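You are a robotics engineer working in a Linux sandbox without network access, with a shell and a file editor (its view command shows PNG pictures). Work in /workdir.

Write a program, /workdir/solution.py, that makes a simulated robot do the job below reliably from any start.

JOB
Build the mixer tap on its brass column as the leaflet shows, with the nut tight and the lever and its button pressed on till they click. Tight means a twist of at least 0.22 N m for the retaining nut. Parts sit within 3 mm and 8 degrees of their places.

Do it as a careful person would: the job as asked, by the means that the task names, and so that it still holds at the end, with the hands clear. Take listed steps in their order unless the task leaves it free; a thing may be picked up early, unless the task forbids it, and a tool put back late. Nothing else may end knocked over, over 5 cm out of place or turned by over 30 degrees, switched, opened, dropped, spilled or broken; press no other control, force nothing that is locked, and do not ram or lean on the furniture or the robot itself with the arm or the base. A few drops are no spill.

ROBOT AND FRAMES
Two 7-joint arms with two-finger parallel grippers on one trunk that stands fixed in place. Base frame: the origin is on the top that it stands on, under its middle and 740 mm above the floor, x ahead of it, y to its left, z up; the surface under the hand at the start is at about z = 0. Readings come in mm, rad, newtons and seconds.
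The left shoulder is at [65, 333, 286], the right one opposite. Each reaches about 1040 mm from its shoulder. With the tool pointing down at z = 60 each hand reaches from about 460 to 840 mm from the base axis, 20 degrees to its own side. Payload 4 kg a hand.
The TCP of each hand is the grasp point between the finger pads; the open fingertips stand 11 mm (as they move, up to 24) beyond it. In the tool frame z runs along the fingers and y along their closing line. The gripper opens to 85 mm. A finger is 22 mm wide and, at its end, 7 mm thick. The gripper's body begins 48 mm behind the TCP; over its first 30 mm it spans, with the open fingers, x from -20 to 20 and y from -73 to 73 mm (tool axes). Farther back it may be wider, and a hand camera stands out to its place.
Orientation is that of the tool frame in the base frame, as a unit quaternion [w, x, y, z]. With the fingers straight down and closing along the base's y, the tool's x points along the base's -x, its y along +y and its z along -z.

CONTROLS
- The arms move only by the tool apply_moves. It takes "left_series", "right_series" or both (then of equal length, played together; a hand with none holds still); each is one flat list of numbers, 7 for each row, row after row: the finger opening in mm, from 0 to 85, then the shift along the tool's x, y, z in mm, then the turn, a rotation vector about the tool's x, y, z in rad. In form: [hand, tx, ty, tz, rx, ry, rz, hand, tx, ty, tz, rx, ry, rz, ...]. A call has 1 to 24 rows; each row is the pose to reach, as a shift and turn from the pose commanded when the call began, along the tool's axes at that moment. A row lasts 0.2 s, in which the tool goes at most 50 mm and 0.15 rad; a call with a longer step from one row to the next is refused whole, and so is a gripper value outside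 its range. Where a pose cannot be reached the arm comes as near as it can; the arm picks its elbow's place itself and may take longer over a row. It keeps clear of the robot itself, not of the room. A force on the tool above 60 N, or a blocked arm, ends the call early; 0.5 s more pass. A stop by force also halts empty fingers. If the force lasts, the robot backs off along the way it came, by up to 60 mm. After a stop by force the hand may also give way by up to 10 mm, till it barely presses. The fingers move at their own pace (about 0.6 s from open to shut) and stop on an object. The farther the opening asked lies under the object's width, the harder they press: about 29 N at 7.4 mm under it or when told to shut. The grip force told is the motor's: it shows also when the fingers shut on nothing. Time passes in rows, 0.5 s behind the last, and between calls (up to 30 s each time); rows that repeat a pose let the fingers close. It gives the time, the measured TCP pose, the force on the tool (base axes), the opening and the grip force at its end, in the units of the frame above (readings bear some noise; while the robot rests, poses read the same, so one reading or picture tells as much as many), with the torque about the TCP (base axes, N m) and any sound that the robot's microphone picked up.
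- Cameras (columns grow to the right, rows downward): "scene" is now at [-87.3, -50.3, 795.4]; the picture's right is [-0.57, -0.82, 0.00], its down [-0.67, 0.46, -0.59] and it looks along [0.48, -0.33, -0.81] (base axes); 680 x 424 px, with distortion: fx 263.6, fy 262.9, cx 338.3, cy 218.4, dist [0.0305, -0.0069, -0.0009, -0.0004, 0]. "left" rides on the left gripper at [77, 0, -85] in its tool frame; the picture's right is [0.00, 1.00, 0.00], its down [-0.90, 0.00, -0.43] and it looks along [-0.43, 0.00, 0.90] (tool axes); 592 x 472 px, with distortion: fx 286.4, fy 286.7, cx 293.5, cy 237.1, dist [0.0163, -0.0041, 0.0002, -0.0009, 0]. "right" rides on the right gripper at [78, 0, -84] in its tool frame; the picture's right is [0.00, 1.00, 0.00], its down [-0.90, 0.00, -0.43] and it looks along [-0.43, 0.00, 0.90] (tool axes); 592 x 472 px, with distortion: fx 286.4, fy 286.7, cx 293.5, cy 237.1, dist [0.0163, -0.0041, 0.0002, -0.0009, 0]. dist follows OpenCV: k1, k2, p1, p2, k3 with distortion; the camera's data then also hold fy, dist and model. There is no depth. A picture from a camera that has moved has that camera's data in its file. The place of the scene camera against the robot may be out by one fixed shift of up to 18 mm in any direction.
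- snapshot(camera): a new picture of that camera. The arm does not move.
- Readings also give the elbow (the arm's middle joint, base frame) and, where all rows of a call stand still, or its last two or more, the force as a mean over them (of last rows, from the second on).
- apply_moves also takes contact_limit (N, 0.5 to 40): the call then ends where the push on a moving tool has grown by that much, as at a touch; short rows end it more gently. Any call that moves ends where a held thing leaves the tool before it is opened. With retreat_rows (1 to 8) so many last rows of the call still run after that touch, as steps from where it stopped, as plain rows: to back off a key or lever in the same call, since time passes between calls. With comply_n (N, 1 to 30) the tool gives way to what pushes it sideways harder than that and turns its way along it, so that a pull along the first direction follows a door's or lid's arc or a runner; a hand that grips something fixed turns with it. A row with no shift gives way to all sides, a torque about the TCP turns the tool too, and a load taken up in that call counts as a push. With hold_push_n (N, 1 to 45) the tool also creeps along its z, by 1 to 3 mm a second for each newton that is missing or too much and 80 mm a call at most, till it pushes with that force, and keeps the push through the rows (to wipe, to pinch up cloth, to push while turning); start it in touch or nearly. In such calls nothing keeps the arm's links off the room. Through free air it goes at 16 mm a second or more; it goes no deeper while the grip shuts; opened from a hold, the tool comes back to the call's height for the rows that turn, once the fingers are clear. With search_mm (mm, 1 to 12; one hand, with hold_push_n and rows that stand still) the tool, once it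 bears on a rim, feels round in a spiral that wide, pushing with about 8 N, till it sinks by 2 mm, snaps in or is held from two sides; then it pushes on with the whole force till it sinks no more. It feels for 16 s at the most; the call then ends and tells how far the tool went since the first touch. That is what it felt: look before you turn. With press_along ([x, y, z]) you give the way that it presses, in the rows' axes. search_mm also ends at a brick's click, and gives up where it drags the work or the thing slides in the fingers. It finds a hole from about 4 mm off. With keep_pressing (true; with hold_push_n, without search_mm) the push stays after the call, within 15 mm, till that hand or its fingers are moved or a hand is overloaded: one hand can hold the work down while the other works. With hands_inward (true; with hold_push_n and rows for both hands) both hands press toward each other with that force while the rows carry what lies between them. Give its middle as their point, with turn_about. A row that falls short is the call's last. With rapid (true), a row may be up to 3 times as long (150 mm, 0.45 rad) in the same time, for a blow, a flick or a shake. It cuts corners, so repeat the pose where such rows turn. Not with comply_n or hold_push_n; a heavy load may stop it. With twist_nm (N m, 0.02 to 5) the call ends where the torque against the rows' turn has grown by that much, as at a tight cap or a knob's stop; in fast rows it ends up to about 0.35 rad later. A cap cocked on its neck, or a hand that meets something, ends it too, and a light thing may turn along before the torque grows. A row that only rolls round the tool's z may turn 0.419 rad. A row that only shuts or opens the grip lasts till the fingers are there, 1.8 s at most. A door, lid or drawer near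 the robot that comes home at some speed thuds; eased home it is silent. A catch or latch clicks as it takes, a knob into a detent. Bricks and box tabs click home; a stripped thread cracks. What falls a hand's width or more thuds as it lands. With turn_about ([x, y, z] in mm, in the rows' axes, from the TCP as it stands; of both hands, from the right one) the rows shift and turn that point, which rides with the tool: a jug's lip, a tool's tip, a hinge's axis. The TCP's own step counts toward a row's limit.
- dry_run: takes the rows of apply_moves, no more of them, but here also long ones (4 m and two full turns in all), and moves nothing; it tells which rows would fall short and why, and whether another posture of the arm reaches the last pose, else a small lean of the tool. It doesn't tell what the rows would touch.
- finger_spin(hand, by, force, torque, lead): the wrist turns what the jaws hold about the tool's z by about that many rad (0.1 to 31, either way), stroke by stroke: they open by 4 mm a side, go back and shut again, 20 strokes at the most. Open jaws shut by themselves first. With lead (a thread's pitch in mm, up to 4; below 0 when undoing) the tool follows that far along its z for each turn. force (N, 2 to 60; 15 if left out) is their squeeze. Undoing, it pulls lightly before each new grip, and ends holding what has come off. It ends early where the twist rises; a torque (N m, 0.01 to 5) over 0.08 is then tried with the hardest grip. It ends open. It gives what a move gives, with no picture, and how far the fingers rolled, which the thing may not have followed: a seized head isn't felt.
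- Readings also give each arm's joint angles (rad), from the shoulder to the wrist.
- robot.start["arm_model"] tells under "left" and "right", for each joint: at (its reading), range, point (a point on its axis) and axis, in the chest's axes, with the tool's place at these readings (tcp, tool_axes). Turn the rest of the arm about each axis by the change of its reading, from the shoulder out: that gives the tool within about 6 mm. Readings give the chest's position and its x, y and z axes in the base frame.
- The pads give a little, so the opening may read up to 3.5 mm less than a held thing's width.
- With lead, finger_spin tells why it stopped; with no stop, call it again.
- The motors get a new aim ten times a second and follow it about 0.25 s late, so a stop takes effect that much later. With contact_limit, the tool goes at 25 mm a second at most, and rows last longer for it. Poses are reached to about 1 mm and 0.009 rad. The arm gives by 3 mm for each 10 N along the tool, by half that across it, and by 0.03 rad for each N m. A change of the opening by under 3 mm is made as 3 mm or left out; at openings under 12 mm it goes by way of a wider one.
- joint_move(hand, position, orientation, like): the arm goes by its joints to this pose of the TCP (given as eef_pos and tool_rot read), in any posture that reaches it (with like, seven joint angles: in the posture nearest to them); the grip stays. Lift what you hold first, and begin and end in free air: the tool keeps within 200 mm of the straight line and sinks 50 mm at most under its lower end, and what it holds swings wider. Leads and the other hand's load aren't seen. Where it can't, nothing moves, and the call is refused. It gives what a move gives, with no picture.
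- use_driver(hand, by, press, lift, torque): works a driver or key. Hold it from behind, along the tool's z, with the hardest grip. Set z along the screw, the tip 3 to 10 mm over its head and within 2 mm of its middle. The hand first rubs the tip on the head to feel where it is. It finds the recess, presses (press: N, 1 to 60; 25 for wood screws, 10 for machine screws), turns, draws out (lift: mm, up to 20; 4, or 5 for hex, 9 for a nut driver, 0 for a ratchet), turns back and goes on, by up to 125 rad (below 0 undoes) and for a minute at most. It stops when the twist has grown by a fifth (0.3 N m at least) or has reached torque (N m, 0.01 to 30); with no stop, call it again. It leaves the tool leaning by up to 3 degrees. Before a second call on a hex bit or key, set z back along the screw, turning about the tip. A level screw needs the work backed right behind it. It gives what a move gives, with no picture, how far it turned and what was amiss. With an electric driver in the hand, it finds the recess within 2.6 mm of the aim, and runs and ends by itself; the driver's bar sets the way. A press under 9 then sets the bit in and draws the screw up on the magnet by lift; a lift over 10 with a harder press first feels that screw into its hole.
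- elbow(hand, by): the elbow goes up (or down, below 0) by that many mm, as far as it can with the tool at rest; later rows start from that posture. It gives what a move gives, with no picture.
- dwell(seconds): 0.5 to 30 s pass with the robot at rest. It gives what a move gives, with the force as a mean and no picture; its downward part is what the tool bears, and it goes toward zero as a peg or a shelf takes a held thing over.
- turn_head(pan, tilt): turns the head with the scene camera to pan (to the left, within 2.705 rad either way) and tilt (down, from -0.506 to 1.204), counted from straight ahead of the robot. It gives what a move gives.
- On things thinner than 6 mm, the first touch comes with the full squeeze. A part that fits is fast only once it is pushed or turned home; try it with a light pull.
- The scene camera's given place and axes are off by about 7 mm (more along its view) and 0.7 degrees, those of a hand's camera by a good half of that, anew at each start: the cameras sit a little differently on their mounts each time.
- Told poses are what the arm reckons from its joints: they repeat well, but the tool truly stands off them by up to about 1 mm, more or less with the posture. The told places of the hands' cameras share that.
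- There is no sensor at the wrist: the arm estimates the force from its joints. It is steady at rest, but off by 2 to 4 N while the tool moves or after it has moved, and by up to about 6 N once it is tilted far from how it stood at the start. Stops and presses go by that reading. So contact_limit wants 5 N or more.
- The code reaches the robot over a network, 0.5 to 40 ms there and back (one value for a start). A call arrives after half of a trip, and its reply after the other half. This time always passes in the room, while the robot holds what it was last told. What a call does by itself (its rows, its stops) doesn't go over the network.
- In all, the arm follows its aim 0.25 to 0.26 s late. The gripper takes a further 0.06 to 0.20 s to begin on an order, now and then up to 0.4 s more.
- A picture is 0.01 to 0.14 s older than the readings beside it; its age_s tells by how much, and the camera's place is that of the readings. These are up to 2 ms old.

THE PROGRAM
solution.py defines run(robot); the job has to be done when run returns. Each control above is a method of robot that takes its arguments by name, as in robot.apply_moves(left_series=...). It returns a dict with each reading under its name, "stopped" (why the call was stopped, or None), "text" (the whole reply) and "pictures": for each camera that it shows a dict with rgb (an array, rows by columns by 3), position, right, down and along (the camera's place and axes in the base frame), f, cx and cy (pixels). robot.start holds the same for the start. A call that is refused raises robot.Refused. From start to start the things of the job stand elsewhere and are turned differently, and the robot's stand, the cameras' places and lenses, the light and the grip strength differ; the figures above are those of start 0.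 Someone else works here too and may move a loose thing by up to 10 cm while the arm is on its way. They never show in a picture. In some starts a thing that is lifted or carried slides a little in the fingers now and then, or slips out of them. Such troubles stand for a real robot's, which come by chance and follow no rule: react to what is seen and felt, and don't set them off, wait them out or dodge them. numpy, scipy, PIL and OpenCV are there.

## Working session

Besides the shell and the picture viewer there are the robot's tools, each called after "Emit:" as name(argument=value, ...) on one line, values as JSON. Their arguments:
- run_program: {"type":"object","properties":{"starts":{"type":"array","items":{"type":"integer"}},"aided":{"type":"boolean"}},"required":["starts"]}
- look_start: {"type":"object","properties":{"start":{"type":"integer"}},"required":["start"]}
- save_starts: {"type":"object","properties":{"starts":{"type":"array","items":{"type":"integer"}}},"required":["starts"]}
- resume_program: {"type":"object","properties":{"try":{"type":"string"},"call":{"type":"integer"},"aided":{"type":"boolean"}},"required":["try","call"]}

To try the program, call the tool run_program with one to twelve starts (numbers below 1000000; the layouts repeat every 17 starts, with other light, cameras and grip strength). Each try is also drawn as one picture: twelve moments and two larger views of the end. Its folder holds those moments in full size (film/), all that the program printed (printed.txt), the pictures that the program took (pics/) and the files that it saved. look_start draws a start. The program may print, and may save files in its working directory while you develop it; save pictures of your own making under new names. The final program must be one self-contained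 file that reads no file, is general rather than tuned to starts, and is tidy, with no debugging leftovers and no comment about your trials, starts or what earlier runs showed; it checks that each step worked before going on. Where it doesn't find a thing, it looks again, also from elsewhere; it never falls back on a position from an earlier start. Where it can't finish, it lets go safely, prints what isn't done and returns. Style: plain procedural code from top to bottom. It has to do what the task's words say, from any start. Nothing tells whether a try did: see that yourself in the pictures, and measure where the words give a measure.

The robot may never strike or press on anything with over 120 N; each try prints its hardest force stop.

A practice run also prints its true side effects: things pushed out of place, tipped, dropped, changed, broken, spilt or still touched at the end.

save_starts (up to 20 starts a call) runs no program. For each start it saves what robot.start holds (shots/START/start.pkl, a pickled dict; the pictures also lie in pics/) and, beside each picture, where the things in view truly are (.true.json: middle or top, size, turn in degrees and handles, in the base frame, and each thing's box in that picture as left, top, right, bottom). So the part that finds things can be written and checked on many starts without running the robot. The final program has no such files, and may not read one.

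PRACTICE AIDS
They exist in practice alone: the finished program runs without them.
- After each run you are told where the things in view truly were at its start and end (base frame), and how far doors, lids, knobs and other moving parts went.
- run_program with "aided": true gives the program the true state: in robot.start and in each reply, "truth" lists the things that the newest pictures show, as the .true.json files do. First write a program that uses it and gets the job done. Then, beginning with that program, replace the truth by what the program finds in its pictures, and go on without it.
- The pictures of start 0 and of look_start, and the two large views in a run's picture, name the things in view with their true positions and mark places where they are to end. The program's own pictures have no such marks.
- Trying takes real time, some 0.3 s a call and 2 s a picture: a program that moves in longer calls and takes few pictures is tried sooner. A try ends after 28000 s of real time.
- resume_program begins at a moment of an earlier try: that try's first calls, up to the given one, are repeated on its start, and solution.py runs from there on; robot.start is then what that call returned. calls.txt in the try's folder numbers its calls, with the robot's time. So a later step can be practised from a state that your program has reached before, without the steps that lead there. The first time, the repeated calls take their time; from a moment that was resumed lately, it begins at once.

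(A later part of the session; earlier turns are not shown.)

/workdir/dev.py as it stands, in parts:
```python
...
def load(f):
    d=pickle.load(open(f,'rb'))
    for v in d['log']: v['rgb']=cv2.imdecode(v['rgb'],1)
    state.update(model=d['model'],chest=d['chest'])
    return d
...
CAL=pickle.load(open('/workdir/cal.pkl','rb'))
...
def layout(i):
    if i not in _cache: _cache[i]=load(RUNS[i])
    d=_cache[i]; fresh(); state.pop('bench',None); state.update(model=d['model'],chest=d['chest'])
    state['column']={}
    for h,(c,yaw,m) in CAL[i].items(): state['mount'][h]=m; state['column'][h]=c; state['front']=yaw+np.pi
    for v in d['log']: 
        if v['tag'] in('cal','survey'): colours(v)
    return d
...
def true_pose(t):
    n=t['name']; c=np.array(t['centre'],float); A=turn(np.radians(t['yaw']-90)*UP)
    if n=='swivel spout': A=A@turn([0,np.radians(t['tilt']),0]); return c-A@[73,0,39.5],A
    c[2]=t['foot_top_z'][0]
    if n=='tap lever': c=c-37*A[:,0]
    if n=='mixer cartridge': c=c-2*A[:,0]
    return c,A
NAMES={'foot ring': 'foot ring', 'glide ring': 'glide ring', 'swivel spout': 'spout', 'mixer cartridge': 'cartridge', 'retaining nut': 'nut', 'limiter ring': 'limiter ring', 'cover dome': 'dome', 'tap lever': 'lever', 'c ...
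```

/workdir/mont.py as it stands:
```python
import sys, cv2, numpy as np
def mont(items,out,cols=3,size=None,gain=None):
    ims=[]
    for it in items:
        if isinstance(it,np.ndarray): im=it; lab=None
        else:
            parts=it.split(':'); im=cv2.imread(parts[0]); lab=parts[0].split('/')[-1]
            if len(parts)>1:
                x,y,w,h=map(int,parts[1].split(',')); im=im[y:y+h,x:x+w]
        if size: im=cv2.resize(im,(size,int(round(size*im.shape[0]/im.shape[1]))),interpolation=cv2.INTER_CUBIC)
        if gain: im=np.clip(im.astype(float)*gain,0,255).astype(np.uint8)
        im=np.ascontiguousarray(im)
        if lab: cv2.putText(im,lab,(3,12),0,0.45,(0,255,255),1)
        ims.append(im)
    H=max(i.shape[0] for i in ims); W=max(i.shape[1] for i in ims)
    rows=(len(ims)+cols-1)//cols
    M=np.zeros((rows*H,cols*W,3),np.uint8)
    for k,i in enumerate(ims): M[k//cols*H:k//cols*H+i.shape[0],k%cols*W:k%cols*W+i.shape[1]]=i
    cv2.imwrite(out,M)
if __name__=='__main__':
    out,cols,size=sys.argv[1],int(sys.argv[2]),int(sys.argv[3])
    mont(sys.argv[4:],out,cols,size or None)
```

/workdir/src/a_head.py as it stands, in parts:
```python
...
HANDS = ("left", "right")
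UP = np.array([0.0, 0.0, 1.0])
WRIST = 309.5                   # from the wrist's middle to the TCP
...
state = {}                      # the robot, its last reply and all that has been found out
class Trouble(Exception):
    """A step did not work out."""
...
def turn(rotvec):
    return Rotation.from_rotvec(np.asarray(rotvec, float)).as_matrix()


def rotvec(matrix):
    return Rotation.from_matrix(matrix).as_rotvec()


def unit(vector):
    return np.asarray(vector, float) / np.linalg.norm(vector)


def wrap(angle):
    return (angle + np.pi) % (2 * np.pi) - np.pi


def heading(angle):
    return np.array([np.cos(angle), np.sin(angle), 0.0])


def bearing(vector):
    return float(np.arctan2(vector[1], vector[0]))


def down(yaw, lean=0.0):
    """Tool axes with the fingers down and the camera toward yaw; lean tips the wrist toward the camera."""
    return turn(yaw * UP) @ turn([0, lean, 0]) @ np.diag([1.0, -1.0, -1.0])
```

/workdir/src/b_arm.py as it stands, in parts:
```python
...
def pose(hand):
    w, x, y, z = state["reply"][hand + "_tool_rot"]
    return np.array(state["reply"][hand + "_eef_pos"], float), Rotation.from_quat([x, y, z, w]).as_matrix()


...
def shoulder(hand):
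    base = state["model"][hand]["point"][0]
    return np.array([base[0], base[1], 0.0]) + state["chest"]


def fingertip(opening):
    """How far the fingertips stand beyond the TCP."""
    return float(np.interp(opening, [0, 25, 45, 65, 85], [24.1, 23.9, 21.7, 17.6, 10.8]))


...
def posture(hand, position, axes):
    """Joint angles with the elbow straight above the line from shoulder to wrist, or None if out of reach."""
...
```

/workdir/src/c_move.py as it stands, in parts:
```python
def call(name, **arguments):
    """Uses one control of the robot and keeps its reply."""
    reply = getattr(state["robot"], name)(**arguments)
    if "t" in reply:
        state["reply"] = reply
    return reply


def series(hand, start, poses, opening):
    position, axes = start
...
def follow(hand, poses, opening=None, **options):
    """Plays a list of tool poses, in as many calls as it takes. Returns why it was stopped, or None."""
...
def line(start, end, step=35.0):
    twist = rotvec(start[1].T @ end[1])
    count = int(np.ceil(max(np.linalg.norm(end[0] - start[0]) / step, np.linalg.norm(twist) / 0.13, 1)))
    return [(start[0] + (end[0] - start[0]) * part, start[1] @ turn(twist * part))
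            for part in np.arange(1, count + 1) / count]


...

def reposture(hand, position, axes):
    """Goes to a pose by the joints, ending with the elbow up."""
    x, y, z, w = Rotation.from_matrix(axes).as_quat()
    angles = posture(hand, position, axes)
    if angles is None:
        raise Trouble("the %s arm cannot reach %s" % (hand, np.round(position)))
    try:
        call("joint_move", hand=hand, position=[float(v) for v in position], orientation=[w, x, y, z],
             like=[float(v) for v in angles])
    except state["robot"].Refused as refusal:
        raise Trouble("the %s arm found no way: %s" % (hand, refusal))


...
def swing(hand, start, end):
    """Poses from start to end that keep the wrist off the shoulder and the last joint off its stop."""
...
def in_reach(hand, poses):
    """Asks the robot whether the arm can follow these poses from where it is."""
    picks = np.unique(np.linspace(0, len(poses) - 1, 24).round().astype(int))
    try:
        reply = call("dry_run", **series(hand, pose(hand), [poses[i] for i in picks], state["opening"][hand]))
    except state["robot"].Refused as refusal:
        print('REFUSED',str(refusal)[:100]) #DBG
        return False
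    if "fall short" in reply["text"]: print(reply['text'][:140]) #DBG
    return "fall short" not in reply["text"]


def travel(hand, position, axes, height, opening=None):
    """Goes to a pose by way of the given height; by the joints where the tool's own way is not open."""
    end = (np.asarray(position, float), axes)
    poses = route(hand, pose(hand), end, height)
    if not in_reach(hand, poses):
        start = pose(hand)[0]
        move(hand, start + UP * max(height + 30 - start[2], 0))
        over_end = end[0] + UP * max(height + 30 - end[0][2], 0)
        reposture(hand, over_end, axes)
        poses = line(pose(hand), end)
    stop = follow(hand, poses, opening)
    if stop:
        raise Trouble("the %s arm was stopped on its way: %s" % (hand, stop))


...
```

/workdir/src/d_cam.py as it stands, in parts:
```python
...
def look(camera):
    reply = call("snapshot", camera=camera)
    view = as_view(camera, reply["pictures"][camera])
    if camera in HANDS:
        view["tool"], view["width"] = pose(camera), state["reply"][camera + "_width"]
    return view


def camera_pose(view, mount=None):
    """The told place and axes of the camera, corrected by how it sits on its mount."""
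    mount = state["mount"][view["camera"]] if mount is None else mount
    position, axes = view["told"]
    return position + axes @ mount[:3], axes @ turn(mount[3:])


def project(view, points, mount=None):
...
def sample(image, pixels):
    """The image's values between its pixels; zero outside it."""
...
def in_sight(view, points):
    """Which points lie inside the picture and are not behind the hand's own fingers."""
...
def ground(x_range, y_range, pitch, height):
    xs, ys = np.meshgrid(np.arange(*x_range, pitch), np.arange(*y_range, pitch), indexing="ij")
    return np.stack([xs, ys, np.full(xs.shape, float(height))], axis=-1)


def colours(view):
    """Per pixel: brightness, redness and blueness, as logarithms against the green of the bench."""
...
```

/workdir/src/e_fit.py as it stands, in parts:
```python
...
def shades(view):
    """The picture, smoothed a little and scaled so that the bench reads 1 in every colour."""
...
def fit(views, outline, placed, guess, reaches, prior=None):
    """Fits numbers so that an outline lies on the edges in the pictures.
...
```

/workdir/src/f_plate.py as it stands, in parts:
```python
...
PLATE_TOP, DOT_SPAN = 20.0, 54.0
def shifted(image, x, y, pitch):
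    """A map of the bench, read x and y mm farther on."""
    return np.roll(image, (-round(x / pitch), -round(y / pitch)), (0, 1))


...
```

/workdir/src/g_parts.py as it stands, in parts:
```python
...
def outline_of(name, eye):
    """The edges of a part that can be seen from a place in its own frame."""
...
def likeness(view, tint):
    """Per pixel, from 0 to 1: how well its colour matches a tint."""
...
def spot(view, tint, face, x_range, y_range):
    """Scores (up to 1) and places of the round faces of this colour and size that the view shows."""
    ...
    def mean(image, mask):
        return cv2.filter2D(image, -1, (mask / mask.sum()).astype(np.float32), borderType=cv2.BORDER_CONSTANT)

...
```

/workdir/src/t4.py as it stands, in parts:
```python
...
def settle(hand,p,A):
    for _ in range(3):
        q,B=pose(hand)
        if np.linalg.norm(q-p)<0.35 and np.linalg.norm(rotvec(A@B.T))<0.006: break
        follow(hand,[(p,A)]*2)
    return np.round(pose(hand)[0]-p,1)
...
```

```bash
cd /workdir && python3 - <<'E'
s=open('src/c_move.py').read()
s=s[:s.index('def travel(')].rstrip()+'\n'
s=s.replace('''    if "t" in reply:
        state["reply"] = reply
''','''    if "t" in reply:
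        state["reply"] = reply
    if "snap" in str(reply.get("heard")):
        state["clicks"] += 1
    trace(name, reply) #DBG
''')
s=s.replace('''def reposture(''','''def settle(hand, position, axes):
    """Asks for a pose until the arm has truly come to it."""
    for _ in range(3):
        here, tool = pose(hand)
        if np.linalg.norm(here - position) < 0.4 and np.linalg.norm(rotvec(axes @ tool.T)) < 0.006:
            return
        stop = follow(hand, line((here, tool), (position, axes), 10) + [(position, axes)])
        if stop:
            raise Trouble("the %s arm was stopped: %s" % (hand, stop))


def set_opening(hand, opening):
    follow(hand, [pose(hand)] * 3, opening)
    return state["reply"][hand + "_width"]


def reposture(''')
s=s.replace("        print('REFUSED',str(refusal)[:100]) #DBG\n","        dbg('REFUSED',str(refusal)[:100]) #DBG\n").replace("print(reply['text'][:140])","dbg(reply['text'][:200])")
open('src/c_move.py','w').write(s)
E
cat > src/h_room.py <<'E'


# ---------------------------------------------------------------- keeping clear of things
# A block is a rounded box: middle, axes, half sizes and radius. The hand and what it holds are a set of balls.

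LOOSE_TOP = 100.0               # nothing that lies about on the bench is taller
LEAFLET_LEAN = 0.49


def bar(start, end, radius):
    along = np.subtract(end, start)
    axes = turn(bearing(along) * UP) @ turn([0, -np.arctan2(along[2], np.hypot(*along[:2])), 0])
    return np.add(start, end) / 2, axes, np.array([np.linalg.norm(along) / 2, 0, 0]), radius


def leaflet_block(foot, yaw, half_width):
    axes = turn(yaw * UP) @ turn([0, LEAFLET_LEAN, 0])
    return foot + axes @ [40, 0, 150], axes, np.array([40, half_width, 150]), 0.0


def blocks(with_tap=True):
    """The robot's own posts, the walls, the plate and the leaflet, and the tap as far as it is built."""
    found = [bar(shoulder(hand) * [1, 1, 0], shoulder(hand), 52) for hand in HANDS] + [bar([0, 0, 0], [0, 0, 750], 48)]
    if "plate" in state:
        middle, front = state["plate"], state["front"]
        found += [(middle, front, np.array([59, 78, PLATE_TOP]), 0.0), state["leaflet"],
                  (middle + front @ [-850, 0, 0], front, np.array([500, 2000, 2000]), 0.0),
                  (middle + front @ [0, 1080, 0], front, np.array([2000, 500, 2000]), 0.0)]
        if "spout" in state["built"]:
            found.append(bar(middle + front @ [40, 0, 65], middle + front @ [162, 0, 108], 12))
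        if with_tap:
            found.append((middle, front, np.array([12, 12, state["top"] - 10]), 16.0))
            if "lever" in state["built"]:
                found.append(bar(middle + front @ [20, 0, 160], middle + front @ [90, 0, 168], 10))
    return found


def gaps(points, with_tap=True):
    """How far each point is from the nearest block."""
    least = np.full(points.shape[:-1], 999.0)
    for middle, axes, half, radius in blocks(with_tap):
        beyond = np.abs((points - middle) @ axes) - half
        gap = np.linalg.norm(np.maximum(beyond, 0), axis=-1) + np.minimum(beyond.max(axis=-1), 0)
        least = np.minimum(least, gap - radius)
    return least


def hand_balls(opening):
    """Middles (tool frame) and radii."""
    gap, tip = opening / 2, fingertip(opening)
    finger = [(x, gap + y, tip - z, radius) for x in (-7, 7) for y, z, radius in ((3.5, 4, 4), (4, 16, 5), (6, 30, 6))]
    finger += [(0, gap + 12, tip - 50, 14), (0, gap / 2 + 32, -55, 20), (72, 25, -105, 22)]
    body = [(0, 0, -110, 42), (0, 0, -170, 48), (0, 0, -240, 50), (0, 0, -310, 55)]
    return np.array([(x, side * y, z, radius) for x, y, z, radius in finger for side in (-1, 1)] + body)


def part_balls(name):
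    """Middles (the part's frame) and radii."""
    radius, height = PARTS[name]["radius"], PARTS[name]["height"]
    small = min(radius, height / 2)
    balls = [(*((radius - small) * heading(angle)[:2]), z, small)
             for angle in np.arange(8) * np.pi / 4 for z in (small, height - small)]
    if name == "spout":
        balls += [(x, 0, 10 + 0.38 * x, 11) for x in range(40, 161, 12)] + [(160, 0, 42, 12)]
    if name == "lever":
        balls += [(x, 0, 16 + 0.15 * x, 8) for x in range(26, 91, 8)]
    return np.array(balls)


def balls_at(balls, poses):
    """Where the balls' middles are at each of these poses."""
    return np.array([position + balls[:, :3] @ axes.T for position, axes in poses])


def clearance(balls, poses, with_tap=True):
    return float((gaps(balls_at(balls, poses), with_tap) - balls[:, 3]).min())


def travel(hand, position, axes, opening=None):
    """Goes to a pose over all that is in the way; by the joints where the tool's own way is not open."""
    end = (np.asarray(position, float), axes)
    other = HANDS[hand == "left"]
    if not state["parked"][other]:
        park(other)
    state["parked"][hand] = False
    balls = hand_balls(max(state["opening"][hand], opening or 0))
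    if state["held"] and state["held"]["hand"] == hand:
        load = part_balls(state["held"]["name"])
        load[:, :3] = balls_at(load, [state["held"]["pose"]])[0]
        balls = np.vstack([balls, load])
    start, poses = pose(hand), None
    for height in range(110, 400, 15):
        over = [(place + UP * max(height - place[2], 0), tool) for place, tool in (start, end)]
        across = over[:1] + swing(hand, *over)
        if (balls_at(balls, across)[..., 2] - balls[:, 3]).min() > LOOSE_TOP:
            if clearance(balls, across) > min(12, clearance(balls, [over[0]]) - 1, clearance(balls, [over[1]]) - 1, 400 - height):
                poses = line(start, over[0]) + across[1:] + line(over[1], end)
                break
    if poses is None or not in_reach(hand, poses):
        over = [(place + UP * max(350 - place[2], 0), tool) for place, tool in (start, end)]
        dbg('joint move', hand, np.round(end[0])) #DBG
        if not in_reach(hand, line(start, over[0])):
            over[0] = (start[0] + UP * max(230 - start[0][2], 0), start[1])
        go(hand, line(start, over[0]))
        reposture(hand, *(over[1] if posture(hand, *over[1]) is not None else (end[0] + UP * max(250 - end[0][2], 0), axes)))
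        poses = line(pose(hand), end)
        if not in_reach(hand, poses):
            raise Trouble("the %s arm cannot come down at %s" % (hand, np.round(end[0])))
    go(hand, poses, opening)


def go(hand, poses, opening=None):
    stop = follow(hand, poses, opening)
    if stop:
        raise Trouble("the %s arm was stopped on its way: %s" % (hand, stop))


def park(hand):
    """Lifts the hand clear of everything, in front of its shoulder."""
    state["parked"] = dict.fromkeys(HANDS, True)
    travel(hand, shoulder(hand) * [1, 1, 0] + [300, 0, 330], down(0), None if state["held"] else 85)
    state["parked"][hand] = True


def strain(hand, position, axes):
    """A cost for awkward poses: a long or folded arm, a wrist rolled far round, a reach across the trunk."""
    reach = position - WRIST * axes[:, 2] - shoulder(hand)
    span, roll = np.linalg.norm(reach), abs(wrap(bearing(axes[:, 0]) - bearing(reach)))
    if not 256 < span < 712:
        return np.inf
    across = position[1] * (1 if hand == "right" else -1)
    return (max(span - 560, 0) / 80 + max(285 - span, 0) / 30 + 0.15 * roll + 4 * max(roll - 2.3, 0)
            + max(across, 0) / 150 + 2 * max(abs(bearing(reach)) - 1.6, 0))
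E
cat > src/i_find.py <<'E'


# ---------------------------------------------------------------- looking round

def in_the_open(eye, points):
    """Which points the eye sees past the robot's posts, the plate, the tap and the leaflet."""
    parts = np.linspace(0.03, 1, 24).reshape((-1,) + (1,) * points.ndim)
    return gaps(points + parts * (eye - points)).min(axis=0) > 0


def vantages(target, distance, slant=0.0):
    """Hands and poses from which a camera sees the target from about this far and this slant, the best first."""
    options, balls = [], hand_balls(85)
    for hand in state["column"]:
        for yaw in np.arange(16) * np.pi / 8:
            for lean, row, far in ((lean, row, far) for lean in (-0.5, -0.3, -0.12, 0, 0.2, 0.45)
                                   for row in (-0.46, -0.33, -0.1) for far in (1, 1.3)):
                axes = down(yaw, lean)
                ray = axes @ turn([0, -CAMERA_TILT - np.arctan(row), 0]) @ UP
                eye = target - ray * distance * far
                position = eye - axes @ CAMERA_PLACE
                cost = (5 * abs(np.arccos(-ray[2]) - slant) + 0.5 * abs(lean) + 4 * (far - 1) + abs(row + 0.33)
                        + strain(hand, position, axes) + 0.1 * np.linalg.norm(rotvec(pose(hand)[1].T @ axes)))
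                if np.isfinite(cost):
                    options.append((cost + 0.3 * state["parked"][hand], hand, position, axes, eye))
    for _, hand, position, axes, eye in sorted(options, key=lambda option: option[0]):
        lowest = (balls_at(balls, [(position, axes)])[..., 2] - balls[:, 3]).min()
        if (lowest > LOOSE_TOP and clearance(balls, [(position, axes)]) > 20 and in_the_open(eye, target + 25 * UP)
                and posture(hand, position, axes) is not None):
            yield hand, position, axes


def look_at(target, distance, slant=0.0):
    """A picture of the target from a hand's camera, or None if no arm can give one."""
    for (hand, position, axes), _ in zip(vantages(target, distance, slant), range(5)):
        try:
            travel(hand, position, axes, 85)
        except Trouble as trouble:
            print("Looking from elsewhere, since %s." % trouble)
            continue
        return look(hand)
    return None


def bench_area():
    return (-80, state["plate"][0] + 260), (state["plate"][1] - 600, state["plate"][1] + 620)


def survey(slant=0.0):
    """Takes new pictures of the bench until all of it has been seen from well above."""
    points = ground(*bench_area(), 30, 10)
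    unseen = gaps(points) > 5
    views = []
    for y in np.arange(-480, 481, 240) + state["plate"][1]:
        for x in (420, 200, 20):
            near = (np.abs(points[..., 0] - x) < 125) & (np.abs(points[..., 1] - y) < 125)
            if (unseen & near).sum() < 12:
                continue
            wanted = points[unseen & near]
            target = wanted[np.linalg.norm(wanted - wanted.mean(axis=0), axis=1).argmin()]
            view = look_at(target, 400, slant)
            if view:
                views.append(view)
                eye = camera_pose(view)[0]
                steep = np.linalg.norm((points - eye)[..., :2], axis=-1) < 0.85 * eye[2]
                whole = np.all([in_sight(view, points + 35 * heading(angle)) for angle in (0, 1.6, 3.2, 4.8)], axis=0)
                unseen &= ~(steep & whole & in_the_open(eye, points))
    state["survey"], state["tried"] = views, []


def bare(view):
    """Per pixel, 0 or 1: whether it shows the bench itself."""
    if "bare" not in view:
        red, blue = colours(view)[..., 1], colours(view)[..., 2]
        mask = (red > -0.2) & (red < 0.09) & (blue > -0.35) & (blue < 0.12)
        view["bare"] = cv2.erode(cv2.medianBlur(mask.astype(np.uint8), 3), np.ones((3, 3), np.uint8)).astype(np.float32)
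    return view["bare"]


def seen_empty(views, points):
    """Which points some view sees the bench through."""
    return np.any([in_sight(view, points) & (sample(bare(view), project(view, points)) > 0.5) for view in views], axis=0)


def find_leaflet(views):
    """The block of the leaflet that stands behind the plate."""
    best = (-np.inf, None)
    local = ground((30, 280), (-420, 420), 4, 0)
    for yaw in bearing(-state["front"][:, 0]) + np.arange(-0.2, 0.21, 0.025):
        points = state["plate"] + local @ turn(yaw * UP).T
        filled = 1 - seen_empty(views, points).astype(np.float32)
        wide, short = cv2.blur(filled, (105, 5)), cv2.blur(filled, (9, 5))
        score = shifted(wide, 12, 0, 4) - shifted(wide, -12, 0, 4)
        score -= (shifted(short, 12, 235, 4) + shifted(short, 12, -235, 4)) / 4
        score[:7], score[-6:], score[:, :65], score[:, -65:] = -1, -1, -1, -1
        if score.max() > best[0]:
            best = (score.max(), leaflet_block(points[np.unravel_index(score.argmax(), score.shape)], yaw, 215))
    return best[1]


def clutter(views, middle, own=None):
    """A function that tells how far balls near this place are from whatever lies there; own balls do not count."""
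    levels = np.arange(3, LOOSE_TOP, 7)
    points = ground((middle[0] - 150, middle[0] + 150), (middle[1] - 150, middle[1] + 150), 3, 0)
    others = np.ones(points.shape[:2], bool)
    for ball in [] if own is None else own:
        others &= np.linalg.norm(points[..., :2] - ball[:2], axis=-1) > ball[3] + 4
    filled = np.array([others & ~seen_empty(views, points + level * UP) for level in levels])
    filled = np.logical_or.accumulate(filled[::-1])[::-1]
    room = np.array([3 * cv2.distanceTransform(1 - layer.astype(np.uint8), cv2.DIST_L2, 5) for layer in filled])
    state['dbg_filled'] = filled #DBG

    def gap(middles, radii):
        cell = np.clip(np.round((middles[..., :2] - points[0, 0, :2]) / 3).astype(int), 0, 99)
        level = np.round((middles[..., 2] - 0.7 * radii - 6) / 7).astype(int)
        found = room[np.clip(level, 0, len(levels) - 1), cell[..., 0], cell[..., 1]] - radii
        return np.where(level < len(levels), np.minimum(found, 99), 99)

    return gap


# ---------------------------------------------------------------- finding a part

def faces(name):
    """The round faces by which a part shows on the bench, each with the ways in which it may then lie."""
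    if name != "spout":
        return [(PARTS[name]["face"], [(np.zeros(3), np.eye(3))])]
    tipped = turn([0, 0.23, 0])
    sides = [turn([0, 0, -0.34 * side]) @ turn([side * 1.36, 0, 0]) for side in (1, -1)]
    return [((22.7, 27.3, 48), [(UP * z - tipped @ (42 * UP), tipped) for z in (47, 52)]),
            ((0, 21, 36), [(UP * 29 - axes @ (21 * UP), axes) for axes in sides])]


def pointing(name, view, position, axes):
    """How well the view shows the part's tube, handle or lug where this pose has it."""
    if name == "cartridge":
        inside, beside = np.array([[19.7, -1, 20], [19.7, 1, 20]]), np.array([[18.5, -7.5, 20], [18.5, 7.5, 20]])
        image = shades(view)[..., 0]
    else:
        inside = np.linspace(*(TUBE if name == "spout" else HANDLE), 12)
        across = axes.T @ unit(np.cross(UP, axes @ (inside[-1] - inside[0])))
        beside = np.vstack([inside + 18 * across, inside - 18 * across])
        image = likeness(view, GREY)
    values = []
    for points in (inside, beside):
        points = position + points @ axes.T
        values.append(sample(image, project(view, points))[in_sight(view, points)])
    if 2 * len(values[0]) < len(inside) or not len(values[1]):
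        return 0.0
    if name == "cartridge":
        return float(values[0].mean() - values[1].max())
    return float((values[0].mean() + np.percentile(values[0], 15)) / 2 - values[1].mean())


def measure(name, views, position, axes, freedom, reaches=(6, 4, 2)):
    """Fits a part's pose; freedom is how far it may shift and turn along the base's axes. Adds the share met."""
    def placed(numbers, view):
        return position + numbers[:3], turn(numbers[3:]) @ axes, None

    numbers, met = fit(views, lambda eye: outline_of(name, eye), placed, np.zeros(6), reaches, freedom)
    return (*placed(numbers, None)[:2], met)


def lying_freedom(name):
    if name == "spout":
        return [30, 30, 2, 0.02, 0.02, 0.3]
    return [30, 30, 0.1, 1e-4, 1e-4, 0.3 if name in ("lever", "cartridge") else 1e-4]


def sightings(name, view, x_range, y_range):
    """Score, position and axes for each place in this view that looks like the part."""
    found = []
    for face, lies in faces(name):
        for score, place in spot(view, PARTS[name]["tint"], face, x_range, y_range):
            if gaps(place + (PLATE_TOP + 12) * UP) < 8 or not in_the_open(camera_pose(view)[0], place + 45 * UP):
                continue
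            poses = [(place + shift, axes) for shift, axes in lies]
            if name in ("spout", "lever"):
                poses = [(place + turn(yaw * UP) @ shift, turn(yaw * UP) @ axes)
                         for shift, axes in lies for yaw in np.arange(120) * np.pi / 60]
                marks = [pointing(name, view, *each) for each in poses]
                score, poses = np.sqrt(score * max(max(marks), 0.05)), [poses[int(np.argmax(marks))]]
            position, axes, met = measure(name, [view], *poses[0], lying_freedom(name), (5, 3, 2))
            found.append((score * met, position, axes))
    return sorted(found, key=lambda each: -each[0])
E
cat >> src/d_cam.py <<'E'
E
python3 - <<'E'
s=open('/workdir/src/d_cam.py').read()
s=s.replace("cameras\n\n","cameras\n\nCAMERA_PLACE, CAMERA_TILT = np.array([77.0, 0.0, -85.0]), 0.445     # of a hand's camera, in the tool frame\n\n\n",1)
open('/workdir/src/d_cam.py','w').write(s)
s=open('/workdir/dev.py').read()
s=s.replace("state['front']=yaw+np.pi","state['front']=turn((yaw+np.pi)*UP); state['plate']=c")
s=s.replace("    for v in d['log']: \n        if v['tag'] in('cal'","    state.update(built=[],top=98,held=None,parked={h:True for h in HANDS},leaflet=leaflet_block(state['plate']+[65,0,0],0,260))\n    for v in d['log']: \n        if v['tag'] in('cal'")
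s+='''
def dbg(*a): print(*a)
def trace(*a): pass
'''
open('/workdir/dev.py','w').write(s)
E
cat > t_sight.py <<'E'
exec(open('dev.py').read())
for i in range(17):
    d=layout(i); t0=time.time()
    views=[v for v in d['log'] if v['tag'] in('survey','cal') and v['camera'] in CAL[i]]
    L=find_leaflet(views); state['leaflet']=L; t=d['truth']['leaflet'][0]
    foot=L[0]-L[1]@[40,0,150]; tf=np.array(t['centre'])*[1,1,0]-96.5*heading(np.radians(t['yaw']+90))
    out=f"{i} leaf {(foot-tf)[:2].round()} {np.degrees(bearing(L[1][:,0]))-t['yaw']-90:.0f} {time.time()-t0:.1f}s "
    sv=[v for v in views if v['tag']=='survey']
    for name,n in NAMES.items():
        S=sorted([s for v in sv for s in sightings(n,v,*bench_area())],key=lambda s:-s[0])
        alltrue=[t for v in sv for t in v['truth'] if t['name']==name]+d['truth'][name]
        hit=lambda s:min(np.hypot(*(s[1]-true_pose(t)[0])[:2]) for t in alltrue)<(12 if i or n!='spout' else 45)
        T=[s[0] for s in S if hit(s)]; F=[s[0] for s in S if not hit(s)]
        out+=f"{n[:4]} {max(T,default=0):.2f}/{max(F,default=0):.2f} "
    print(out,f"{time.time()-t0:.0f}s")
E
python3 t_sight.py
```

```text
0 leaf [ 0. -3.] 0 0.2s foot 0.92/0.99 glid 0.99/0.92 spou 0.29/0.17 cart 0.00/0.00 nut 0.77/0.12 limi 0.00/0.00 dome 0.91/0.61 leve 0.83/0.34 butt 0.98/0.00  7s
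1 leaf [ 4. -2.] 1 0.3s foot 0.66/0.93 glid 0.96/0.73 spou 0.35/0.21 cart 0.21/0.00 nut 0.67/0.11 limi 0.00/0.00 dome 0.34/0.65 leve 0.79/0.30 butt 0.80/0.39  7s
2 leaf [ 1. 46.] 0 0.3s foot 0.82/0.96 glid 0.95/0.82 spou 0.71/0.12 cart 0.22/0.01 nut 0.83/0.21 limi 0.96/0.00 dome 0.94/0.51 leve 0.84/0.25 butt 0.61/0.34  8s
3 leaf [ 1. -4.] 1 0.1s foot 0.85/0.94 glid 0.96/0.88 spou 0.71/0.12 cart 0.17/0.02 nut 0.59/0.12 limi 0.82/0.00 dome 0.25/0.59 leve 0.50/0.14 butt 0.47/0.20  5s
4 leaf [1. 4.] -0 0.3s foot 0.89/0.94 glid 0.95/0.88 spou 0.56/0.11 cart 0.30/0.00 nut 0.70/0.10 limi 0.86/0.00 dome 0.81/0.53 leve 0.73/0.24 butt 0.99/0.26  7s
5 leaf [-0.  3.] 1 0.2s foot 0.92/0.95 glid 0.95/0.89 spou 0.79/0.13 cart 0.33/0.00 nut 0.75/0.10 limi 0.88/0.00 dome 0.80/0.34 leve 0.80/0.23 butt 0.69/0.12  6s
6 leaf [-1.  3.] -0 0.3s foot 0.88/0.93 glid 0.97/0.87 spou 0.49/0.13 cart 0.24/0.00 nut 0.81/0.14 limi 0.17/0.04 dome 0.44/0.59 leve 0.82/0.27 butt 0.96/0.33  7s
7 leaf [ 3. -1.] -1 0.3s foot 0.79/0.98 glid 0.98/0.76 spou 0.65/0.11 cart 0.21/0.00 nut 0.78/0.16 limi 0.73/0.00 dome 0.84/0.64 leve 0.58/0.28 butt 0.54/0.22  7s
8 leaf [ -1. -10.] 2 0.2s foot 0.87/0.99 glid 0.98/0.89 spou 0.65/0.13 cart 0.18/0.00 nut 0.66/0.12 limi 0.90/0.00 dome 0.88/0.57 leve 0.72/0.21 butt 0.83/0.21  8s
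9 leaf [-2. -0.] -0 0.2s foot 0.87/0.96 glid 0.98/0.84 spou 0.00/0.08 cart 0.18/0.08 nut 0.59/0.14 limi 0.89/0.00 dome 0.63/0.46 leve 0.53/0.25 butt 0.87/0.18  5s
10 leaf [ 1. -8.] 1 0.2s foot 0.87/0.97 glid 0.97/0.86 spou 0.70/0.23 cart 0.33/0.00 nut 0.70/0.16 limi 0.68/0.00 dome 0.84/0.56 leve 0.83/0.23 butt 0.99/0.19  8s
11 leaf [-1. 12.] -1 0.3s foot 0.57/0.96 glid 0.97/0.56 spou 0.71/0.16 cart 0.19/0.00 nut 0.75/0.19 limi 0.00/0.00 dome 0.70/0.47 leve 0.75/0.25 butt 0.68/0.29  7s
12 leaf [0. 3.] -1 0.3s foot 0.90/0.97 glid 0.96/0.89 spou 0.55/0.09 cart 0.19/0.00 nut 0.76/0.14 limi 0.56/0.00 dome 0.85/0.63 leve 0.79/0.22 butt 0.62/0.30  7s
13 leaf [  0. -56.] -1 0.2s foot 0.85/0.98 glid 0.98/0.86 spou 0.53/0.22 cart 0.17/0.00 nut 0.73/0.16 limi 0.84/0.00 dome 0.91/0.36 leve 0.16/0.20 butt 0.70/0.21  7s
14 leaf [ 1. -3.] 1 0.2s foot 0.87/0.98 glid 0.98/0.88 spou 0.80/0.14 cart 0.18/0.00 nut 0.71/0.10 limi 0.83/0.00 dome 0.81/0.63 leve 0.80/0.22 butt 0.84/0.19  6s
15 leaf [-1.  4.] 1 0.2s foot 0.79/0.97 glid 0.97/0.77 spou 0.77/0.11 cart 0.18/0.00 nut 0.80/0.12 limi 0.87/0.00 dome 0.70/0.43 leve 0.76/0.21 butt 0.98/0.28  7s
16 leaf [ 1. -2.] 0 0.3s foot 0.88/0.96 glid 0.98/0.87 spou 0.72/0.11 cart 0.18/0.00 nut 0.79/0.14 limi 0.62/0.00 dome 0.67/0.44 leve 0.74/0.24 butt 0.81/0.22  7s
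```

```bash
cd /workdir && ls && wc -l src/* && cat mk.sh
```

```text
cal.pkl
dev.py
lib0.py
main0.py
mk.sh
mont.py
pics
runs
shots
show.py
solution.py
src
start0
t_cal.py
t_cal2.py
t_col.py
t_colr.py
t_geo.py
t_geo2.py
t_geo3.py
t_geo4.py
t_kin.py
t_map.py
t_pl.py
t_ring.py
t_sight.py
t_spot.py
v
   48 src/a_head.py
   61 src/b_arm.py
  129 src/c_move.py
  110 src/d_cam.py
  139 src/e_fit.py
   54 src/f_plate.py
   92 src/g_parts.py
  133 src/h_room.py
  185 src/i_find.py
   25 src/t1.py
   88 src/t2.py
   98 src/t3.py
   96 src/t3lib.py
  111 src/t4.py
 1369 total
#!/bin/bash
# usage: mk.sh main [layout]
cd /workdir
cat src/[a-s]_*.py src/$1.py > solution.py
if [ -n "$2" ]; then python3 - <<P
import pickle,glob
R=sorted(glob.glob('/workdir/runs/00[89]_*/data.pkl'),key=lambda f:int(f.split('start')[1].split('/')[0]))
t=pickle.load(open(R[$2],'rb'))['truth']
s=open('solution.py').read().replace('__TRUE__',repr(t)); open('solution.py','w').write(s)
P
fi
python3 -c "import ast;ast.parse(open('/workdir/solution.py').read())"
```

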